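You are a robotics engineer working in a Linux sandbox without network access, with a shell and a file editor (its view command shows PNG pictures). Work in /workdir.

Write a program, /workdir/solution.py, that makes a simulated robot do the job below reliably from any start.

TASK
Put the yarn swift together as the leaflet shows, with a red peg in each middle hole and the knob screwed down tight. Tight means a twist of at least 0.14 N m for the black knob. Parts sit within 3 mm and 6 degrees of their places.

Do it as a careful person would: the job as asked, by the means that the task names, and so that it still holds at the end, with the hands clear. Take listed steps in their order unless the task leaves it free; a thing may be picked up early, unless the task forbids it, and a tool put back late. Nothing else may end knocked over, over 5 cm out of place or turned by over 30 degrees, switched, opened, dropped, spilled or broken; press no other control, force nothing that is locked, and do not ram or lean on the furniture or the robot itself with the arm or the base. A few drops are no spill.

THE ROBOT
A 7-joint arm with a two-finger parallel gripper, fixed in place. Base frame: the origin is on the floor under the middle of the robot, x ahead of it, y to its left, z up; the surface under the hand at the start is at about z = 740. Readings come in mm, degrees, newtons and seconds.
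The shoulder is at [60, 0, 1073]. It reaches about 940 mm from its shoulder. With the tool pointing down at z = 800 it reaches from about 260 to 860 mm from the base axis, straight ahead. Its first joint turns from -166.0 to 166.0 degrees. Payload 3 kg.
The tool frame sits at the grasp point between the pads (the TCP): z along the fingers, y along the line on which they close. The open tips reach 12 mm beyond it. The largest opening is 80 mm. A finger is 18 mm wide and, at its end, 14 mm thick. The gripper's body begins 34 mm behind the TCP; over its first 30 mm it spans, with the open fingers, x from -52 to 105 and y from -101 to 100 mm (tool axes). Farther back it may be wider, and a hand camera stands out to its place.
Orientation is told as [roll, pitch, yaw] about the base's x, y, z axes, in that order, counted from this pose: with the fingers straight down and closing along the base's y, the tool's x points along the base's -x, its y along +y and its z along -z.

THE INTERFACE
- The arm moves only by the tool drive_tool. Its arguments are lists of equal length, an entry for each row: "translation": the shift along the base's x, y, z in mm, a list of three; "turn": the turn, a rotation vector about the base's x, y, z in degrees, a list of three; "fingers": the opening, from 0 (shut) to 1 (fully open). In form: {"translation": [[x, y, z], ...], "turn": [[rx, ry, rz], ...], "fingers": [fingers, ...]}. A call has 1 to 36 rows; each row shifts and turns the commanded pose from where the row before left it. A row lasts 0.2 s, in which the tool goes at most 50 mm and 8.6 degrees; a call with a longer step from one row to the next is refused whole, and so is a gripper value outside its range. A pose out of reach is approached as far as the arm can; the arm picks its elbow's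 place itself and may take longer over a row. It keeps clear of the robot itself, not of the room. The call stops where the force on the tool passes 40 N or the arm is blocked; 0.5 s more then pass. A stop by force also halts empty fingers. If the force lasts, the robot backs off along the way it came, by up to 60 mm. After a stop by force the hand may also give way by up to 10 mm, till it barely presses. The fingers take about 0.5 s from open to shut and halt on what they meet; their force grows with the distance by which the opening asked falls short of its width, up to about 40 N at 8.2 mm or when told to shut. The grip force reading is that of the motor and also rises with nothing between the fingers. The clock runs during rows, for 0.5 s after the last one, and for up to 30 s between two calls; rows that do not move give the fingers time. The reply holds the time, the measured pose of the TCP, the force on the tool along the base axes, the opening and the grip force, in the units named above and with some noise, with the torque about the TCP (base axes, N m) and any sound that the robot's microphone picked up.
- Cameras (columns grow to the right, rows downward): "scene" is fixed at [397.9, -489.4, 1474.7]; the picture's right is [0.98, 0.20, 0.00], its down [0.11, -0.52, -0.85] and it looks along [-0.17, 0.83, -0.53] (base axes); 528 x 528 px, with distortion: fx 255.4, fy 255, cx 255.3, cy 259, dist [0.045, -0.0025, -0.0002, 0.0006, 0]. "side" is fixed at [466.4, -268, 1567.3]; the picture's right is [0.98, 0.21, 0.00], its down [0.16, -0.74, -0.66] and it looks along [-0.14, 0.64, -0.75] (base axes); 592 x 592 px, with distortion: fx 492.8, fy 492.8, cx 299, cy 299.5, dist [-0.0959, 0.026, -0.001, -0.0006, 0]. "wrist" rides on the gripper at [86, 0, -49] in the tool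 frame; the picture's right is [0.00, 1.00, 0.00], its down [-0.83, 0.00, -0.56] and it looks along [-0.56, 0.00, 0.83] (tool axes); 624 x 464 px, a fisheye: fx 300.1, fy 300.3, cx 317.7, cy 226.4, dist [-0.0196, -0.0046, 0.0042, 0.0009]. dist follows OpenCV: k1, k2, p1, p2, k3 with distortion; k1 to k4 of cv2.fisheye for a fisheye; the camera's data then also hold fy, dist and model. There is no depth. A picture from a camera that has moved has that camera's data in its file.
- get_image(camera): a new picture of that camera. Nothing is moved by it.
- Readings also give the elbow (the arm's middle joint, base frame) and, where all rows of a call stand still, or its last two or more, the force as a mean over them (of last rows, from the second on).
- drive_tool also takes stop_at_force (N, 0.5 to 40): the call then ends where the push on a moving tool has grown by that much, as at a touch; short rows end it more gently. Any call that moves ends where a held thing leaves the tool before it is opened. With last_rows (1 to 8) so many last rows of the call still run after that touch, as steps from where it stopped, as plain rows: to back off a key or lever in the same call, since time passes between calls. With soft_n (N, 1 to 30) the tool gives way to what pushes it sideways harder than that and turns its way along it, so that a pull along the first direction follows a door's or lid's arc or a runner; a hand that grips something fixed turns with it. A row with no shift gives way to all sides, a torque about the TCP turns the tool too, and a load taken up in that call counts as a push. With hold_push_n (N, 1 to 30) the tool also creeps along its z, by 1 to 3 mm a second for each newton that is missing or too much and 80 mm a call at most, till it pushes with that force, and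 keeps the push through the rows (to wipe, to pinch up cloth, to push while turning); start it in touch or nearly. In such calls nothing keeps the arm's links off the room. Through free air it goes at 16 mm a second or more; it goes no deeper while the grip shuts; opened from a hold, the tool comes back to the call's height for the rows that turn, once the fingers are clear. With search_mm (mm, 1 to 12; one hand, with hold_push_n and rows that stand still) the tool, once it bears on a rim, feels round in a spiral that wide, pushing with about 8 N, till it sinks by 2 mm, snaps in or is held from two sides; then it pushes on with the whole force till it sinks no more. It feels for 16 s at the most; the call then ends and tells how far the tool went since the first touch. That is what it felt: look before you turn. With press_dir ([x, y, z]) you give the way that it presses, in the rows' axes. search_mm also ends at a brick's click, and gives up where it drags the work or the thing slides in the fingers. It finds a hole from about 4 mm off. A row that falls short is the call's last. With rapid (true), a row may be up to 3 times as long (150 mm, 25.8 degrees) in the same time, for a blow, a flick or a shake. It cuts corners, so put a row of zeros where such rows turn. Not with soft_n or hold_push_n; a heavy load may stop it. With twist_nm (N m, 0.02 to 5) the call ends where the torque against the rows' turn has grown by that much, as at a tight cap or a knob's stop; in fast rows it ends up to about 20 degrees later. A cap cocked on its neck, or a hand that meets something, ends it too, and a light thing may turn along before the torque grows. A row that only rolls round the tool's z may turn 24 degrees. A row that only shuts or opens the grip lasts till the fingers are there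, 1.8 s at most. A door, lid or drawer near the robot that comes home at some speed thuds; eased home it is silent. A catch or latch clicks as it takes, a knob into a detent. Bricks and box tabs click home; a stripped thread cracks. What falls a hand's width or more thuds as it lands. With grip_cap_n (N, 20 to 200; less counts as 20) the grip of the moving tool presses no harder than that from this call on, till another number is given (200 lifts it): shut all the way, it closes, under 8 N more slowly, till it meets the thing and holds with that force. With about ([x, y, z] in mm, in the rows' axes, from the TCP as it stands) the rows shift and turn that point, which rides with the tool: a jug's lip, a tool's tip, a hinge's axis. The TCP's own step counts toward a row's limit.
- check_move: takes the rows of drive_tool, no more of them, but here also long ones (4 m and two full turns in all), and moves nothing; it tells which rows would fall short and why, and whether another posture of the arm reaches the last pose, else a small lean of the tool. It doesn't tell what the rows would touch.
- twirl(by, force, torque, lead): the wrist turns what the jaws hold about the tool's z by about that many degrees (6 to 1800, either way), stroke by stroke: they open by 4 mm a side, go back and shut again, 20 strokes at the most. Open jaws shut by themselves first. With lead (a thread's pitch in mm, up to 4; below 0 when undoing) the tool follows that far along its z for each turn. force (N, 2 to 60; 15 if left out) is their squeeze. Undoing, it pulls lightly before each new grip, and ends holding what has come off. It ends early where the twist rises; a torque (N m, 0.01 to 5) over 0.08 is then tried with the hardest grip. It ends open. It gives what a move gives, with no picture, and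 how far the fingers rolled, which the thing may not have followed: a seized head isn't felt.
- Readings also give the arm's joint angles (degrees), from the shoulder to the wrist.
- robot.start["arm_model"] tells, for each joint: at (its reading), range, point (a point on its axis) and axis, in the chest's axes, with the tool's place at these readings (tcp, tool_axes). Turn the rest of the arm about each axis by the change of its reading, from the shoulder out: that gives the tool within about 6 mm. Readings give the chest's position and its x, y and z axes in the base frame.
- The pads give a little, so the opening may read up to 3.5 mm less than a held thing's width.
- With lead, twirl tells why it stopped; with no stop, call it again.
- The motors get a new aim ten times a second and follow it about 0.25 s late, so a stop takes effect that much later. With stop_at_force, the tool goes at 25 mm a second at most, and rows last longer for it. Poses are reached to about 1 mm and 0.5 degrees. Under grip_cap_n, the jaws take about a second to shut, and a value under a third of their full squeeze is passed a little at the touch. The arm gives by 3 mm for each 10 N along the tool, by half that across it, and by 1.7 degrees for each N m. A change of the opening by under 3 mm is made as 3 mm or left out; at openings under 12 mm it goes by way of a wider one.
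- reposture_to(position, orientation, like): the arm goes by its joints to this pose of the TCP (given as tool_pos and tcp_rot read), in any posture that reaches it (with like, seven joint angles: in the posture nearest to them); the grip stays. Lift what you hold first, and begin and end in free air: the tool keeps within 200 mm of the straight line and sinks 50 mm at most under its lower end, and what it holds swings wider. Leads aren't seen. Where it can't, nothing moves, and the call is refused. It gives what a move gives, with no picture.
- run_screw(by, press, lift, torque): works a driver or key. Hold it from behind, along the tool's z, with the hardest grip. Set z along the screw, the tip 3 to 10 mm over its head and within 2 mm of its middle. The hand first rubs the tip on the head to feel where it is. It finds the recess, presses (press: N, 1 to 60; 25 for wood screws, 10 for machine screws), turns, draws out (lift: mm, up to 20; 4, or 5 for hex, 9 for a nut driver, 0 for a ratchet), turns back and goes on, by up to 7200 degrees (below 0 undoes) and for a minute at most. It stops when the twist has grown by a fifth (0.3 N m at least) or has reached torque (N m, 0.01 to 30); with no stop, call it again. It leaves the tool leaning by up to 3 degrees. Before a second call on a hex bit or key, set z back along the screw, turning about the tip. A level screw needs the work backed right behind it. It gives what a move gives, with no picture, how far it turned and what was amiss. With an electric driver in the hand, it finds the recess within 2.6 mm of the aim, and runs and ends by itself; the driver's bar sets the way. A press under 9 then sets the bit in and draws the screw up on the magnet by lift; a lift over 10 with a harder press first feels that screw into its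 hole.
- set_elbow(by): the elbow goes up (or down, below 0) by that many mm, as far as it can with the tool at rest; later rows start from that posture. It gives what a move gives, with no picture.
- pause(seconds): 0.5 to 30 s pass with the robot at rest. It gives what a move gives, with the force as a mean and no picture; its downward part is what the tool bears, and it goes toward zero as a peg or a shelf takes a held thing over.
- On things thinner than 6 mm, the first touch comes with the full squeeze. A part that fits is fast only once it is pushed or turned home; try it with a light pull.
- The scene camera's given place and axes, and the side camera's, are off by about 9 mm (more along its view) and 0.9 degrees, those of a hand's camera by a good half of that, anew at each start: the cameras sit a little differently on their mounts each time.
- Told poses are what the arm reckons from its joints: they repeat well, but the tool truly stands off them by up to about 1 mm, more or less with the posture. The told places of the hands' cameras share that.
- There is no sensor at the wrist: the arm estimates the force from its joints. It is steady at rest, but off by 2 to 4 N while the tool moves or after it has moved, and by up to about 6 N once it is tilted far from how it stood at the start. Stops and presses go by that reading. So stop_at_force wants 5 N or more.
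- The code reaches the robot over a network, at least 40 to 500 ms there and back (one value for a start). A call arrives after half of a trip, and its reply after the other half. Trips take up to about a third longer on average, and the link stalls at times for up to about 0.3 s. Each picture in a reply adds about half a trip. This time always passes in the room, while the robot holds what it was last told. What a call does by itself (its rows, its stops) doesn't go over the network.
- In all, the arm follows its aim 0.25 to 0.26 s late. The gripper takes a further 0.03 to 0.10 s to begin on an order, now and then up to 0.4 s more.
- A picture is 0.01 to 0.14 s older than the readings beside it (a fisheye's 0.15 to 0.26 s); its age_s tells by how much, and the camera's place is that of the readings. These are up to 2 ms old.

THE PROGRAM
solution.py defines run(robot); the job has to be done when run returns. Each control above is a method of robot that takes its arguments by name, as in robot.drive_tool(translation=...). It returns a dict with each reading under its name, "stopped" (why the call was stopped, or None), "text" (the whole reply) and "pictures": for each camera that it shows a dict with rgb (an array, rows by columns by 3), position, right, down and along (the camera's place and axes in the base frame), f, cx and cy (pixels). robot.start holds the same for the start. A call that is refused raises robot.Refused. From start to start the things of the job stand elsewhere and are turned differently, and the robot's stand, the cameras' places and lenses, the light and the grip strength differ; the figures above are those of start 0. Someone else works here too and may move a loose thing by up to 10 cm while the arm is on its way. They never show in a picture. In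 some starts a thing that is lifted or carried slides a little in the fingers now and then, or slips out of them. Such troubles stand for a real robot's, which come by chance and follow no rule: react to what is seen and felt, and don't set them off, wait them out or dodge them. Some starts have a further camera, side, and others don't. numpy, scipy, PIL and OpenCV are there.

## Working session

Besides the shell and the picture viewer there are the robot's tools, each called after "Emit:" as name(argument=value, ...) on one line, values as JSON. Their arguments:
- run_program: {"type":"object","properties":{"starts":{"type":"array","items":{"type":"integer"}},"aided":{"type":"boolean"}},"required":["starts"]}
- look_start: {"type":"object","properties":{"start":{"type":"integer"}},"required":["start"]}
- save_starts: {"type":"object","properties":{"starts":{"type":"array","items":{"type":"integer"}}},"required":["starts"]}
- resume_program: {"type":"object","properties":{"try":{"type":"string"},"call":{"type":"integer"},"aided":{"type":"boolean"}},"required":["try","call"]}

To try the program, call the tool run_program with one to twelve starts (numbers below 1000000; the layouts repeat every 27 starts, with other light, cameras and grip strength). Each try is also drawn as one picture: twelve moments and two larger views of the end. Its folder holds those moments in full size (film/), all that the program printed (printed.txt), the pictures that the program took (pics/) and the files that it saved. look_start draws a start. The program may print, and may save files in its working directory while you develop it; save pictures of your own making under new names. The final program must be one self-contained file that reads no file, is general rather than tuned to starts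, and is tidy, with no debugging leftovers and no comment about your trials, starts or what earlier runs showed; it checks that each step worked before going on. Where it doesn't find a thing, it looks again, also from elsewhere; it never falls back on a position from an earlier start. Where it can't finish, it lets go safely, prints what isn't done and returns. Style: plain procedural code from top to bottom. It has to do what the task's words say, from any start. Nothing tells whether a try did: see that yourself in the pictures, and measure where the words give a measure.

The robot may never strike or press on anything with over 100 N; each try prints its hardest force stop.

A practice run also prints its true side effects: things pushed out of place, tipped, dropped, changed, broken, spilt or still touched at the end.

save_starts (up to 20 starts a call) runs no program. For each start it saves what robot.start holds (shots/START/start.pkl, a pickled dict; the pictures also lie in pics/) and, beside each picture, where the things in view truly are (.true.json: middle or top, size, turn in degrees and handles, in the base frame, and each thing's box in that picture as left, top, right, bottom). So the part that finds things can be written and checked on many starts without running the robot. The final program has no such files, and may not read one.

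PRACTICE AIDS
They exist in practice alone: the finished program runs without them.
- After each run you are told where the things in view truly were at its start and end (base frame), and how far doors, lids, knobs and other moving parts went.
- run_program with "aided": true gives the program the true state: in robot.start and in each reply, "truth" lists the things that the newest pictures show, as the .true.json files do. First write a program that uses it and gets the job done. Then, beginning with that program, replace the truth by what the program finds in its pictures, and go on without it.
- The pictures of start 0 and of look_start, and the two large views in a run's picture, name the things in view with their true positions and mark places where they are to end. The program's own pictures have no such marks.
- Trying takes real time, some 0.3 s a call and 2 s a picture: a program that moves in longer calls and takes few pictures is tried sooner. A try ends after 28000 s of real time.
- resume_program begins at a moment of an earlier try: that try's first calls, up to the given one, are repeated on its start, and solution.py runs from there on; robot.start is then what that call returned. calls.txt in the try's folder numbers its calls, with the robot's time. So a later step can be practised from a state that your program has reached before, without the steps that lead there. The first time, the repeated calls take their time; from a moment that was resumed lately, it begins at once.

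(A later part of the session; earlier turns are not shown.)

View /workdir/view/a.png

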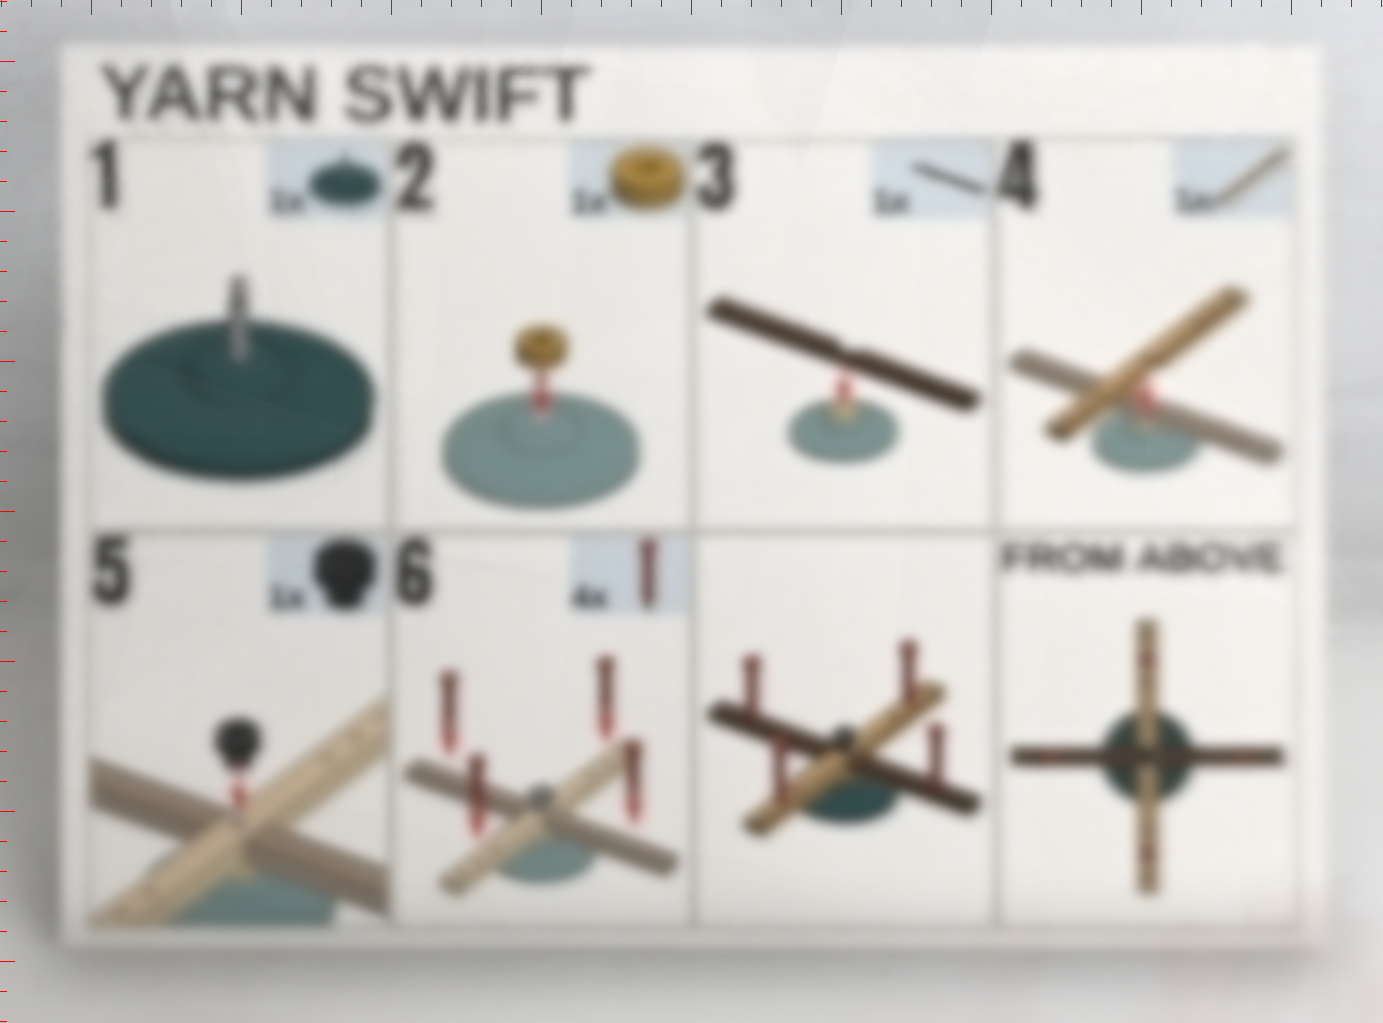

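```bash
cd /workdir && ls -la . src dev && cat src/1_model.py
```

```text
.:
total 44
drwxr-xr-x  9 agent agent 4096 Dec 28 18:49 .
drwxr-xr-x 22 root  root  4096 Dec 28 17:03 ..
drwxr-xr-x  2 agent agent 4096 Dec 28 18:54 dev
drwxr-xr-x  2 agent agent 4096 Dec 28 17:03 pics
drwxr-xr-x 38 agent agent 4096 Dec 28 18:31 runs
drwxr-xr-x 42 agent agent 4096 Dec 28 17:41 shots
-rw-r--r--  1 agent agent 3332 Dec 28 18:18 solution.py
drwxr-xr-x  2 agent agent 4096 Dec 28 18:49 src
drwxr-xr-x  3 agent agent 4096 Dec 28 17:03 start0
drwxr-xr-x  2 agent agent 4096 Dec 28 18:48 view

dev:
total 148
drwxr-xr-x 2 agent agent  4096 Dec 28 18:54 .
drwxr-xr-x 9 agent agent  4096 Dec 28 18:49 ..
-rwxr-xr-x 1 agent agent   184 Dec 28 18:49 build.sh
-rw-r--r-- 1 agent agent  2612 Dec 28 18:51 bundle.py
-rw-r--r-- 1 agent agent 56995 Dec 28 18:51 cal.pkl
-rw-r--r-- 1 agent agent  1749 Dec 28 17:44 cam.py
-rw-r--r-- 1 agent agent  5114 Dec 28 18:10 collect.py
-rw-r--r-- 1 agent agent  1897 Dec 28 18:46 colstat.py
-rw-r--r-- 1 agent agent   879 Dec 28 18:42 data.py
-rw-r--r-- 1 agent agent  6287 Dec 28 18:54 dims.py
-rw-r--r-- 1 agent agent  2861 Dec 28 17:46 lib0.py
-rw-r--r-- 1 agent agent   894 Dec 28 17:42 mont.py
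-rw-r--r-- 1 agent agent  2552 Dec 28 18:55 mounts.pkl
-rwxr-xr-x 1 agent agent   129 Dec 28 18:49 py
-rw-r--r-- 1 agent agent 22159 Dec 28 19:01 sol.py
-rw-r--r-- 1 agent agent   817 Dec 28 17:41 sum.py
-rw-r--r-- 1 agent agent  1686 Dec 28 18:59 vt.py

src:
total 32
drwxr-xr-x 2 agent agent  4096 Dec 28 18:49 .
drwxr-xr-x 9 agent agent  4096 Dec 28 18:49 ..
-rw-r--r-- 1 agent agent  7498 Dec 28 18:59 1_model.py
-rw-r--r-- 1 agent agent 14661 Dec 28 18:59 2_vision.py
"""Put the yarn swift together: collar, dark arm, pale arm and knob on the foot, then the pegs.

Every thing is modelled as a few convex pieces. The same pieces are fitted to the edges in the
wrist camera's pictures, tell what hides what, and keep the hand clear of obstacles.
Lengths are in mm, angles in degrees, and poses are 4 x 4 matrices.
"""
import itertools
from types import SimpleNamespace

import cv2
import numpy as np
from numpy.linalg import inv, norm
from scipy.spatial import ConvexHull
from scipy.spatial.transform import Rotation

# ---------------------------------------------------------------- geometry


def pose(x=0.0, y=0.0, z=0.0, roll=0.0, pitch=0.0, yaw=0.0):
    matrix = np.eye(4)
    matrix[:3, :3] = Rotation.from_euler("xyz", [roll, pitch, yaw], degrees=True).as_matrix()
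    matrix[:3, 3] = x, y, z
    return matrix


def angles(matrix):
    """Roll, pitch and yaw of a pose."""
    return np.degrees([np.arctan2(matrix[2, 1], matrix[2, 2]),
                       np.arctan2(-matrix[2, 0], np.hypot(matrix[0, 0], matrix[1, 0])),
                       np.arctan2(matrix[1, 0], matrix[0, 0])])


def place(matrix, points):
    return np.asarray(points, float) @ matrix[:3, :3].T + matrix[:3, 3]


def motion(six):
    """The pose for a shift (first three values) and a rotation vector (last three)."""
    matrix = pose(*six[:3])
    matrix[:3, :3] = Rotation.from_rotvec(six[3:], degrees=True).as_matrix()
    return matrix


def six_of(matrix):
    return np.r_[matrix[:3, 3], Rotation.from_matrix(matrix[:3, :3]).as_rotvec(degrees=True)]


def unit(vectors):
    return vectors / np.maximum(norm(vectors, axis=-1, keepdims=True), 1e-9)


def convex(colour, corners):
    """A convex piece: its mesh, its bounding planes and points spread over its skin."""
    hull = ConvexHull(np.array(corners, float))
    corners, walls = hull.points, np.unique(hull.equations.round(6), axis=0)
    low, high = corners.min(0), corners.max(0)
    grid = np.stack(np.meshgrid(*[np.linspace(a, b, int((b - a) / 9) + 2)
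                                  for a, b in zip(low, high)]), -1).reshape(-1, 3)
    depth = (grid @ walls[:, :3].T + walls[:, 3]).max(1)
    skin = np.r_[grid[(depth < 0.01) & (depth > -4)], corners[::len(corners) // 24 + 1]]
    return SimpleNamespace(colour=colour, hull=hull, walls=walls, skin=skin,
                           middle=(low + high) / 2, half=(high - low) / 2)


def box(colour, xs, ys, zs, bevel=0.0):
    corners = np.array(list(itertools.product(xs, ys, zs)), float)
    inward = bevel * np.sign(corners.mean(0) - corners)
    return convex(colour, np.concatenate([corners + inward * (1 - axis) for axis in np.eye(3)]))


def lathe(colour, profile, x=0.0):
    """A round piece from (radius, height) pairs."""
    sides = 72 if profile[0][0] > 60 else 32
    return convex(colour, [(x + r * np.cos(a), r * np.sin(a), z) for r, z in profile
                           for a in np.arange(sides) * 2 * np.pi / sides])


def hole(x, z, radius=5.15):
    return lathe("hole", [(radius, z), (radius, z + 0.05)], x)


def thing(name, pieces, at=None, **traits):
    return SimpleNamespace(name=name, pieces=pieces, pose=at, **traits)


def skin(item):
    return place(item.pose, np.concatenate([piece.skin for piece in item.pieces]))


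# ---------------------------------------------------------------- the kit and the hand

PEG_HOLES = (-180, -145, -110, 110, 145, 180)
BLOCK_HOLES = (-75, -25, 25, 75)
ACROSS = (-14.9, 14.9)

FOOT = [lathe("teal", [(69, 0), (70, 11), (69, 13.6), (30, 29)]),
        lathe("teal", [(29, 27), (22.4, 34)]),
        lathe("steel", [(5, 34), (5, 66), (4, 81)])]
COLLAR = [lathe("brass", [(17.9, 0), (18.2, 14)]), hole(0, 14, 5.8)]
DARK_ARM = [box("dark", (-205, -15.2), ACROSS, (0, 20), 0.7),
            box("dark", (15.2, 205), ACROSS, (0, 20), 0.7),
            box("notch", (-30, 30), (-14.8, 14.8), (0.1, 10), 0.7),
            *[hole(x, 20) for x in PEG_HOLES]]
PALE_ARM = [box("pale", (-205, -15.2), ACROSS, (0, 20), 0.7),
            box("pale", (15.2, 205), ACROSS, (0, 20), 0.7),
            box("pale", (-17, 17), ACROSS, (10, 20), 0.7),
            *[hole(x, 20) for x in (0, *PEG_HOLES)]]
KNOB = [lathe("black", [(10.1, 0), (11, 10)]),
        lathe("black", [(11, 9), (15.9, 13.3), (16.6, 26.5), (13.9, 30)])]
PEG = [lathe("tenon", [(4, 0), (4.7, 1.5), (4.7, 15)]), lathe("red", [(7.5, 14.5), (7.95, 90)]),
       lathe("red", [(8, 87.3), (10.8, 94.3), (10.85, 102.6), (9.8, 104.7), (5.2, 108)])]
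BLOCK = [box("pale", (-100, 100), (-30, 30), (0, 18), 0.9)]
LEAFLET = [convex("paper", [(x, y, z) for x in (-222, 222)
                            for y, z in ((-10, 0), (125, 275), (150, 275), (205, 0))])]

PALM = [box("hand", (-52, 33), (-102, 102), (-100, -33)),
        box("hand", (33, 105), (-24, 24), (-90, -34)),
        box("hand", (-52, 52), (-52, 52), (-200, -100))]
FINGER = [box("hand", (-10, 10), (0, 14.5), (-7, 12)),
          convex("hand", [(x, y, z) for x in (-11, 11)
                          for y, z in ((0, -7), (16, -7), (29, -24), (29, -34), (0, -34))])]

# Colours as log(red / green), log(green / blue) and a quarter of the log brightness,
# all taken against the table top.
COLOURS = {"table": (0, 0, -0.05), "teal": (-0.36, -0.05, -0.15), "faded": (-0.14, -0.01, -0.07),
           "brass": (0.21, 0.72, -0.14), "dark": (0.28, 0.25, -0.19), "pale": (0.2, 0.34, -0.05),
           "red": (0.68, 0.13, -0.16), "black": (0, -0.02, -0.29)}
EDGE_COLOURS = {**COLOURS, "notch": (0.28, 0.25, -0.27)}

DOWN = pose(pitch=180)
SLIDING = (8, 8, 0.3, 0.05, 0.05, 5)
LEANING = (1, 1, 0.5, 6, 6, 0.01)

state = SimpleNamespace()


class Setback(Exception):
    """A try at a step has failed."""


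def kit():
    """The things of the job.

    A stencil is a plan of coloured bars (x, y, length, width) at given heights. A grip is the
    TCP's place (x, z) in the thing's frame, and width is the thing's width there.
    """
    teal, halves, arm_grips = ("teal", "faded"), range(0, 180, 3), [(45, 15), (70, 15), (100, 15)]
    things = [
        thing("foot", FOOT, stencil=[(("teal",), 12, [(0, 0, 136, 136)])], yaws=[0],
              grips=[(0, 63)], width=10),
        thing("dark arm", DARK_ARM, stencil=[(("dark",), 14, [(0, 0, 410, 28)])], yaws=halves,
              grips=arm_grips, width=30),
        thing("pale arm", PALE_ARM, stencil=[(("pale",), 18, [(0, 0, 410, 28)])], yaws=halves,
              grips=arm_grips, width=30),
        thing("peg block", BLOCK, stencil=[(("pale", "red"), 14, [(0, 0, 200, 56)])], yaws=halves),
        thing("leaflet", LEAFLET, yaws=range(0, 360, 4), stencil=[
            (teal, 150, [(-153, 76, 80, 44), (-51, 70, 56, 30), (51, 73, 32, 22), (153, 72, 32, 22)]),
            (teal, 38, [(-50, 15, 30, 16), (52, 21, 36, 22), (153, 26, 26, 26)])]),
        thing("collar", COLLAR, stencil=[(("brass",), 10, [(0, 0, 34, 34)])], yaws=[0],
              grips=[(0, 17)], width=36),
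        thing("knob", KNOB, stencil=[(("black",), 22, [(0, 0, 30, 30)])], yaws=[0],
              grips=[(0, 23)], width=32),
        *[thing(f"peg {n}", PEG, stencil=[(("red",), 10, [(0, 0, 94, 17)])], yaws=range(0, 360, 6),
                grips=[(0, 79)], width=16) for n in (1, 2, 3, 4)]]
    return {item.name: item for item in things}


def others(*items):
    """All things whose place is known, but for these."""
    return [other for other in state.things.values()
            if other.pose is not None and not any(other is item for item in items)]
```

```bash
cd /workdir && cat src/2_vision.py && cat dev/build.sh dev/py dev/vt.py dev/data.py && cat /tmp/t5.py
```

```text
# ---------------------------------------------------------------- pictures


def hand(tool, gap):
    """The hand as things, with the fingers this far apart."""
    return [thing("palm", PALM, tool), thing("finger", FINGER, tool @ pose(y=gap / 2)),
            thing("finger", FINGER, tool @ pose(y=-gap / 2, yaw=180))]


def camera_pose(picture):
    matrix = pose(*picture["position"])
    axes = np.column_stack([picture["right"], picture["down"], picture["along"]])
    matrix[:3, :3] = Rotation.from_matrix(axes).as_matrix()
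    return matrix


def develop(picture, gap):
    """A wrist picture, balanced against the table top, with the pose of the tool that took it."""
    rgb = np.asarray(picture["rgb"], np.float32)
    coarse = rgb[::6, ::6].reshape(-1, 3)
    rgb = rgb / np.median(coarse[coarse.min(1) >= np.percentile(coarse.min(1), 55)], 0)
    light = cv2.morphologyEx(cv2.medianBlur(rgb.min(2), 5), cv2.MORPH_CLOSE, np.ones((61, 61)))
    light = np.maximum(cv2.blur(light, (21, 21)), 0.3)
    logs = np.log(cv2.GaussianBlur(rgb, (0, 0), 0.7) + 0.05)
    hue = np.dstack([logs[..., 0] - logs[..., 1], logs[..., 1] - logs[..., 2], logs.mean(2) / 4])
    level = hue - np.log(light)[..., None] * np.float32([0, 0, 0.25])
    label = np.argmin([np.square(level - np.float32(colour)).sum(2) for colour in COLOURS.values()], 0)
    return SimpleNamespace(lens=picture, rgb=rgb ** 2.2, hue=hue, label=label, gap=gap,
                           tool=camera_pose(picture) @ inv(state.told_mount))


def eye(view):
    return view.tool @ state.mount


def project(view, points):
    x, y, z = place(inv(eye(view)), points).T
    off_axis = np.hypot(x, y) + 1e-9
    angle = np.arctan2(off_axis, z)
    scale = angle * np.polyval([*view.lens["dist"][::-1], 1], np.minimum(angle, 1.3) ** 2) / off_axis
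    return np.column_stack([view.lens["cx"] + view.lens["f"] * x * scale,
                            view.lens["cy"] + view.lens["fy"] * y * scale])


def in_frame(view, pixels):
    rows, columns = view.rgb.shape[:2]
    inside = ((pixels > 4) & (pixels < (columns - 5, rows - 5))).all(1)
    return inside & (norm(pixels - (view.lens["cx"], view.lens["cy"]), axis=1) < 0.5 * columns)


def sample(image, pixels):
    return cv2.remap(image, pixels.astype(np.float32), None, cv2.INTER_LINEAR,
                     borderMode=cv2.BORDER_REPLICATE)


def cast(origin, rays, things):
    """For each ray: the distance to the first piece it meets, that piece's colour and owner."""
    nearest = np.full(len(rays), np.inf)
    colour, owner = np.full(len(rays), "table"), np.full(len(rays), -1)
    for index, item in enumerate(things):
        start, ways = place(inv(item.pose), origin), rays @ item.pose[:3, :3]
        for piece in item.pieces:
            to_middle = piece.middle - start
            close = np.flatnonzero(to_middle @ to_middle - (ways @ to_middle) ** 2
                                   < piece.half @ piece.half)
            if len(close):
                slope = ways[close] @ piece.walls[:, :3].T + 1e-12
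                reach = -(piece.walls[:, :3] @ start + piece.walls[:, 3]) / slope
                enter = np.where(slope < 0, reach, -np.inf).max(1)
                leave = np.where(slope > 0, reach, np.inf).min(1)
                met = (enter > 0) & (enter < leave) & (enter < nearest[close])
                nearest[close[met]] = enter[met]
                colour[close[met]], owner[close[met]] = piece.colour, index
    return nearest, colour, owner


def outline(piece, start, pitch):
    """Points on a piece's outline as seen from start, a pitch (radians) apart, with normals."""
    hull = piece.hull
    facing = hull.equations[:, :3] @ start + hull.equations[:, 3] > 0
    face, side = np.nonzero(facing[:, None] & ~facing[hull.neighbors])
    a, b = (hull.points[hull.simplices[face, (side + k) % 3]] - start for k in (1, 2))
    normal = unit(np.cross(a, b))
    normal *= np.sign(normal @ (start - piece.middle))[:, None]
    spans = norm(unit(a) - unit(b), axis=1)
    ends = np.cumsum(spans)
    marks = np.arange(pitch / 2, spans.sum(), pitch)
    edge = np.searchsorted(ends, marks)
    share = (ends[edge] - marks) / spans[edge]
    weight_a, weight_b = share / norm(a[edge], axis=1), (1 - share) / norm(b[edge], axis=1)
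    share = (weight_a / (weight_a + weight_b))[:, None]
    return start + share * a[edge] + (1 - share) * b[edge], normal[edge]


def expected_edges(view, item, around):
    """Where a thing's outline should show.

    Gives points, outward normals, the changes of colour, and which points are inner details.
    """
    origin, pixel = eye(view)[:3, 3], 1 / view.lens["f"]
    start = place(inv(item.pose), origin)
    found = [outline(piece, start, pixel * (2 if piece.colour == "hole" else 4))
             for piece in item.pieces]
    own = np.concatenate([[piece.colour] * len(points)
                          for piece, (points, _) in zip(item.pieces, found)])
    points = place(item.pose, np.concatenate([points for points, _ in found]))
    normals = np.concatenate([normals for _, normals in found]) @ item.pose[:3, :3].T
    keep = in_frame(view, project(view, points)) & np.isin(own, [*EDGE_COLOURS, "hole"])
    points, normals, own = points[keep], normals[keep], own[keep]
    rays, distance = unit(points - origin), norm(points - origin, axis=1)
    things = [item, *hand(view.tool, view.gap), *around]
    _, inner, owner = cast(origin, rays - normals * pixel, things)
    behind, outer, _ = cast(origin, rays + 3 * normals * pixel, things)
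    keep = (owner == 0) & (inner == own) & (outer != own) & (behind > distance - 10)
    keep &= ~np.isin(outer, ["hand", "hole", "steel", "tenon"])
    keep &= cast(origin, rays + 8 * normals * pixel, things[1:4])[0] > distance + 60
    change = [(0, 0, -1) if a == "hole"
              else np.subtract(EDGE_COLOURS[a], EDGE_COLOURS.get(b, COLOURS["table"]))
              for a, b in zip(own[keep], outer[keep])]
    detail = (own == "hole") | (outer == "notch")
    return points[keep], normals[keep], unit(np.reshape(change, (-1, 3))), detail[keep]


def seen_edges(view, item, around, reach):
    """Search across the expected outline for the real one.

    Gives, for the outer outline and for the details: the points, how each one's pixel moves across
    the outline per mm, how many pixels outward the real edge lies, and whether one was found.
    """
    points, normals, change, detail = expected_edges(view, item, around)
    if not len(points):
        return []
    pixels = project(view, points)
    tangents = np.cross(normals, unit(points - eye(view)[:3, 3]))
    along, outward = unit(project(view, points + tangents) - pixels), project(view, points + normals) - pixels
    across = outward - along * (outward * along).sum(1, keepdims=True)
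    slopes, across = normals * norm(across, axis=1, keepdims=True), unit(across)
    steps = np.arange(-reach - 1.5, reach + 2, 0.5)
    signal = np.einsum("psc,pc->ps", sample(view.hue, pixels[:, None] + steps[:, None] * across[:, None]), change)
    drop = signal[:, :-6] - signal[:, 6:]
    best = (drop * (1 - 0.4 * (steps[3:-3] / reach) ** 2)).argmax(1)
    found = (drop[np.arange(len(best)), best] > 0.045) & (best > 0) & (best < drop.shape[1] - 1)
    offset = steps[3:-3][best]
    for _ in range(2):
        window = offset[:, None] + np.linspace(-2.25, 2.25, 10)
        colours = sample(view.rgb, pixels[:, None] + window[..., None] * across[:, None])
        contrast = colours[:, 0] - colours[:, -1]
        share = np.einsum("psc,pc->ps", colours - colours[:, -1:], contrast)
        share /= (contrast ** 2).sum(1, keepdims=True) + 1e-9
        offset = offset + np.clip(0.5 * share.clip(0, 1).sum(1) - 2.5, -0.75, 0.75)
    return [(points[part], slopes[part], offset[part], found[part]) for part in (~detail, detail)]


def levers(frame, points, slopes):
    """How the edges' pixels move with a shift and a turn along the axes of a frame."""
    points, slopes = place(inv(frame), points), slopes @ frame[:3, :3]
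    return np.c_[slopes, np.radians(np.cross(points, slopes))]


def solve(blocks, stiffness, moved, reach):
    """One robust least-squares step from blocks of edges, and how well the blocks then agree."""
    step = np.zeros(len(moved))
    for width in (0.6 * reach, 0.3 * reach, 0.3 * reach):
        normal, pull = stiffness, -stiffness @ moved
        for rows, offset, found in blocks:
            # The edges of one thing err together, so their joint weight is capped.
            weight = found * min(4, 120 / (found.sum() + 1))
            weighted = rows.T * weight / (1 + ((offset - rows @ step) / width) ** 2) ** 2
            normal, pull = normal + weighted @ rows, pull + weighted @ offset
        step = np.linalg.solve(normal, pull)
    counts = np.array([len(found) for _, _, found in blocks])
    agree = np.array([(found & (abs(offset - rows @ step) < 1.3)).sum() for rows, offset, found in blocks])
    say = np.minimum(counts, 30)
    return step, (agree / np.maximum(counts, 1)) @ say / (say.sum() + 4)


def fit(item, views, around, play, frame=None, reaches=(10, 7, 4, 3, 3)):
    """Fit a thing's pose to the pictures. Gives the share of its outline that is confirmed.

    play tells how far it may be off in x, y, z and about these axes of the frame (by default,
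    level axes through the thing's origin).
    """
    start = item.pose
    frame = pose(*start[:3, 3]) if frame is None else frame
    stiffness, moved = np.diag(1 / np.square(play)), np.zeros(6)
    for reach in reaches:
        blocks = [(levers(frame, points, slopes), offset, found) for view in views
                  for points, slopes, offset, found in seen_edges(view, item, around, reach)]
        step, confirmed = solve(blocks, stiffness, moved, reach)
        moved += step
        item.pose = frame @ motion(moved) @ inv(frame) @ start
    return confirmed


def calibrate(views, items, around, reaches):
    """Fit the camera's mount and the table's height, together with things standing on the table.

    Gives the share of their outlines that is confirmed.
    """
    play = np.r_[6, 6, 10, 1, 1, 1, 1, np.tile([30, 30, 10], len(items)),
                 np.tile([0.5, 0.5, 0.5, 0.1, 0.1, 0.1], len(views))]
    first_view = 7 + 3 * len(items)
    stiffness, moved = np.diag(1 / np.square(play)), np.zeros(len(play))
    mount, table = state.mount, state.table
    starts, tools = [item.pose for item in items], [view.tool for view in views]
    for reach in reaches:
        blocks = []
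        for (v, view), (i, item) in itertools.product(enumerate(views), enumerate(items)):
            rest = [other for other in items + around if other is not item]
            for points, slopes, offset, found in seen_edges(view, item, rest, reach):
                rows = np.zeros((len(points), len(play)))
                rows[:, :6], rows[:, 6] = -levers(eye(view), points, slopes), slopes[:, 2]
                rows[:, 7 + 3 * i + np.arange(3)] = levers(item.pose, points, slopes)[:, [0, 1, 5]]
                rows[:, first_view + 6 * v + np.arange(6)] = -levers(view.tool, points, slopes)
                blocks.append((rows, offset, found))
        step, confirmed = solve(blocks, stiffness, moved, reach)
        moved += step
        state.mount, state.table = mount @ motion(moved[:6]), table + moved[6]
        for item, start, (x, y, yaw) in zip(items, starts, moved[7:first_view].reshape(-1, 3)):
            item.pose = start @ pose(x, y, moved[6], yaw=yaw)
        for view, tool, six in zip(views, tools, moved[first_view:].reshape(-1, 6)):
            view.tool = tool @ motion(six)
    for view, tool in zip(views, tools):
        view.tool = tool
    return confirmed


def colour_map(views, colours, height, grid, hiding):
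    """A plan of the plane at this height: the share of pictures that show these colours there."""
    points = np.c_[grid.reshape(-1, 2), np.full(grid[..., 0].size, height)]
    shown, seen = np.zeros(len(points)), np.zeros(len(points))
    for view in views:
        pixels, origin = project(view, points), eye(view)[:3, 3]
        index = np.flatnonzero(in_frame(view, pixels))
        rays = points[index] - origin
        index = index[cast(origin, unit(rays), hand(view.tool, view.gap) + hiding)[0] > norm(rays, axis=1)]
        column, row = pixels[index].round().astype(int).T
        seen[index] += 1
        shown[index] += np.isin(view.label[row, column], [list(COLOURS).index(c) for c in colours])
    return (shown / (seen + 0.2)).reshape(grid.shape[:2]).astype(np.float32)


def stencil_matches(views, stencil, yaws, hiding, count):
    """The best places (score, pose on the table) for a stencil of coloured, rounded bars."""
    cell = 4
    xs, ys = np.arange(-400, 1200, cell), np.arange(-1100, 1100, cell)
    grid = np.stack(np.meshgrid(xs, ys, indexing="ij"), -1)
    scores = np.ones((len(yaws), len(xs), len(ys)), np.float32)
    for colours, height, bars in stencil:
        plan = colour_map(views, colours, state.table + height, grid, hiding)
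        size = max(np.hypot(abs(x) + length / 2, y) + width / 2 + 20 for x, y, length, width in bars)
        offsets = np.arange(-int(size / cell), int(size / cell) + 1) * cell
        u, v = np.meshgrid(offsets, offsets, indexing="ij")
        for score, yaw in zip(scores, np.radians(yaws)):
            along, across = u * np.cos(yaw) + v * np.sin(yaw), v * np.cos(yaw) - u * np.sin(yaw)
            out = np.min([np.hypot(np.maximum(abs(along - x) - (length - width) / 2, 0), across - y)
                          - width / 2 for x, y, length, width in bars], 0)
            inside, ring = out < 0, (out > 10) & (out < 22)
            np.minimum(score, cv2.filter2D(plan, -1, inside / inside.sum() - ring / ring.sum()), score)
    best, matches = scores.max(0), []
    for _ in range(count):
        i, j = np.unravel_index(best.argmax(), best.shape)
        matches.append((best[i, j], pose(xs[i], ys[j], state.table, yaw=yaws[scores[:, i, j].argmax()])))
        best[norm(grid - grid[i, j], axis=2) < 40] = -1
    return matches


def find(item, views, enough=0.6):
    """Search the pictures for a thing lying on the table. Its pose is None if it isn't found."""
    around, best = others(item), (enough, None)
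    for score, item.pose in stencil_matches(views, item.stencil, item.yaws, around, 3):
        if item.pieces is LEAFLET:
            rating = enough + score - 0.12
        else:
            rating = (score > 0.3) * fit(item, views, around, (10, 10, 1, 0.05, 0.05, 5))
        if rating > best[0]:
            best = rating, item.pose
    item.pose = best[1]
    return item.pose is not None
#!/bin/bash
cd /workdir; cat src/[0-9]_*.py > dev/sol.py
if [ "$1" = debug ]; then cat dev/sol.py src/debug.py > solution.py; elif [ "$1" = final ]; then cp dev/sol.py solution.py; fi
#!/bin/bash
cd /workdir; dev/build.sh; OMP_NUM_THREADS=1 OPENBLAS_NUM_THREADS=1 PYTHONPATH=/workdir/dev:$PYTHONPATH python3 "$@"
import sys,time; sys.path.insert(0,'/workdir/dev')
from data import *
from mont import mont
import sol; from sol import *
np.set_printoptions(precision=2,suppress=True,linewidth=200)
NOM=pose(86,0,-49,-34.22,0,90)
state.told_mount=NOM.copy(); state.mount=NOM.copy(); state.table=740.
MODEL={'swift foot':FOOT,'brass collar':COLLAR,'dark lower arm':DARK_ARM,'pale upper arm':PALE_ARM,'black knob':KNOB,'red peg':PEG,'peg block':BLOCK,'leaflet':LEAFLET}
def true_things(truth):
    out=[]
    for t in truth:
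        if t['name'] not in MODEL: continue
        c=t['centre']; P=pose(c[0],c[1],t['foot_top_z'][0],yaw=t['yaw'])
        if t['name']=='leaflet':
            if P[:2,1]@P[:2,3]<0: P=P@pose(yaw=180)
            P=P@pose(y=-96.5)
        out.append(thing(t['name'],MODEL[t['name']],P))
    return out
def overlay(view,things,k=2,reach=3,crop=None):
    im=(np.clip(view.rgb**(1/2.2)*0.7,0,1)**0.8*255).astype(np.uint8)[:,:,::-1]; im=cv2.resize(im,None,fx=k,fy=k,interpolation=cv2.INTER_CUBIC)
    for it in things:
        E=seen_edges(view,it,[o for o in things if o is not it],reach)
        if not E: continue
        pts,sl,off,found=(np.concatenate(c) for c in zip(*E))
        for p,o,f in zip(project(view,pts),off,found):
            col=(255,0,255) if not f else (0,255,0) if abs(o)<0.5 else (0,255,255) if o>0 else (255,128,0)
            cv2.circle(im,(int(((p[0]+.5)*k-.5)*16),int(((p[1]+.5)*k-.5)*16)),16,col,-1,cv2.LINE_AA,4)
    if crop: im=im[crop[1]*k:crop[3]*k,crop[0]*k:crop[2]*k]
    return im
def allthings(L):
    K={}
    for x in L:
        for t in x['truth']: K[t['name'] if t['name']!='red peg' else tuple(t['centre'])]=t
    return list(K.values())
import json, glob, numpy as np, cv2, os
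def rundir(s):
    return glob.glob(f'/workdir/runs/0[01][089]_start{s}')[0]
def loadpic(f):
    d=json.load(open(f[:-4]+'.json')); p={k:(np.array(v,float) if isinstance(v,list) else v) for k,v in d.items()}
    p['rgb']=cv2.imread(f)[:,:,::-1].copy(); return p
def shots(s):
    d=rundir(s); L=[x for x in json.load(open(d+'/log.json')) if x['cam']=='wrist']
    F=sorted(glob.glob(d+'/pics/*_wrist.png'))[1:]
    assert len(F)==len(L)
    for x,f in zip(L,F): x['file']=f
    return L
def truth0(s):
    T={}
    for f in glob.glob(f'/workdir/shots/{s%27}/pics/*.true.json')+glob.glob(f'/workdir/shots/{s%27}/*.true.json'):
        j=json.load(open(f)); j=j['things'] if isinstance(j,dict) else j
        for t in j:
            key=t['name'] if t['name']!='red peg' else ('red peg',tuple(t['centre']))
            T[key]=t
    return T
from vt import *
import pickle
MT=pickle.load(open('dev/mounts.pkl','rb'))
NM={'foot':'swift foot','dark arm':'dark lower arm','pale arm':'pale upper arm','collar':'brass collar','knob':'black knob'}
for s in range(int(sys.argv[1]),54,2):
    L=shots(s); V=[develop(loadpic(x['file']),80) for x in L[1:4]]; N=[develop(loadpic(L[k]['file']),80) for k in (4,8)]
    state.mount=NOM.copy(); state.table=740.; state.things=K=kit()
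    T={t.name:t for t in true_things(allthings(L[:4]) if s==38 else allthings(L))}; out=[]; t0=time.time()
    big=[K[n] for n in ('foot','dark arm','pale arm')]
    for it in big:
        m=stencil_matches(V,it.stencil,it.yaws,[],3); best=(0,None); qs=[]
        for sc,p in m:
            q=[]
            for v in V:
                it.pose=p; q.append(fit(it,[v],[],(10,10,10,.05,.05,5)))
            qs.append(round(max(q),2))
        it.pose=m[int(np.argmax(qs))][1]; out.append(str(qs))
    q1=calibrate(V,big,[],(14,10,7,5,4)); q2=calibrate(V+N,big,[],(14,10,7,5,4,3,3))
    out.append(f'cal {q1:.2f} {q2:.2f} {state.table-740:.1f}')
    if s in MT: out.append(str(six_of(inv(MT[s])@state.mount)))
    print(s,*out); out=[]
    for n in ('leaflet','peg block','collar','knob'):
        it=K[n]; m=stencil_matches(V,it.stencil,it.yaws,others(it),3); r=[]
        for sc,it.pose in m:
            q=fit(it,V,others(it),(10,10,1,.05,.05,5)) if n!='leaflet' else 0; t=T.get(NM.get(n,n))
            r.append(f"{sc:.2f},{q:.2f},{min(999,norm(it.pose[:2,3]-t.pose[:2,3])) if t else -1:.0f}")
        find(it,V); out.append(n[:3]+' '+' '.join(r))
        if n=='leaflet' and n in T: out.append(str(six_of(inv(T[n].pose)@m[0][1])[[0,1,5]].round()))
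    print(s,'   ',' | '.join(out),flush=True)
```

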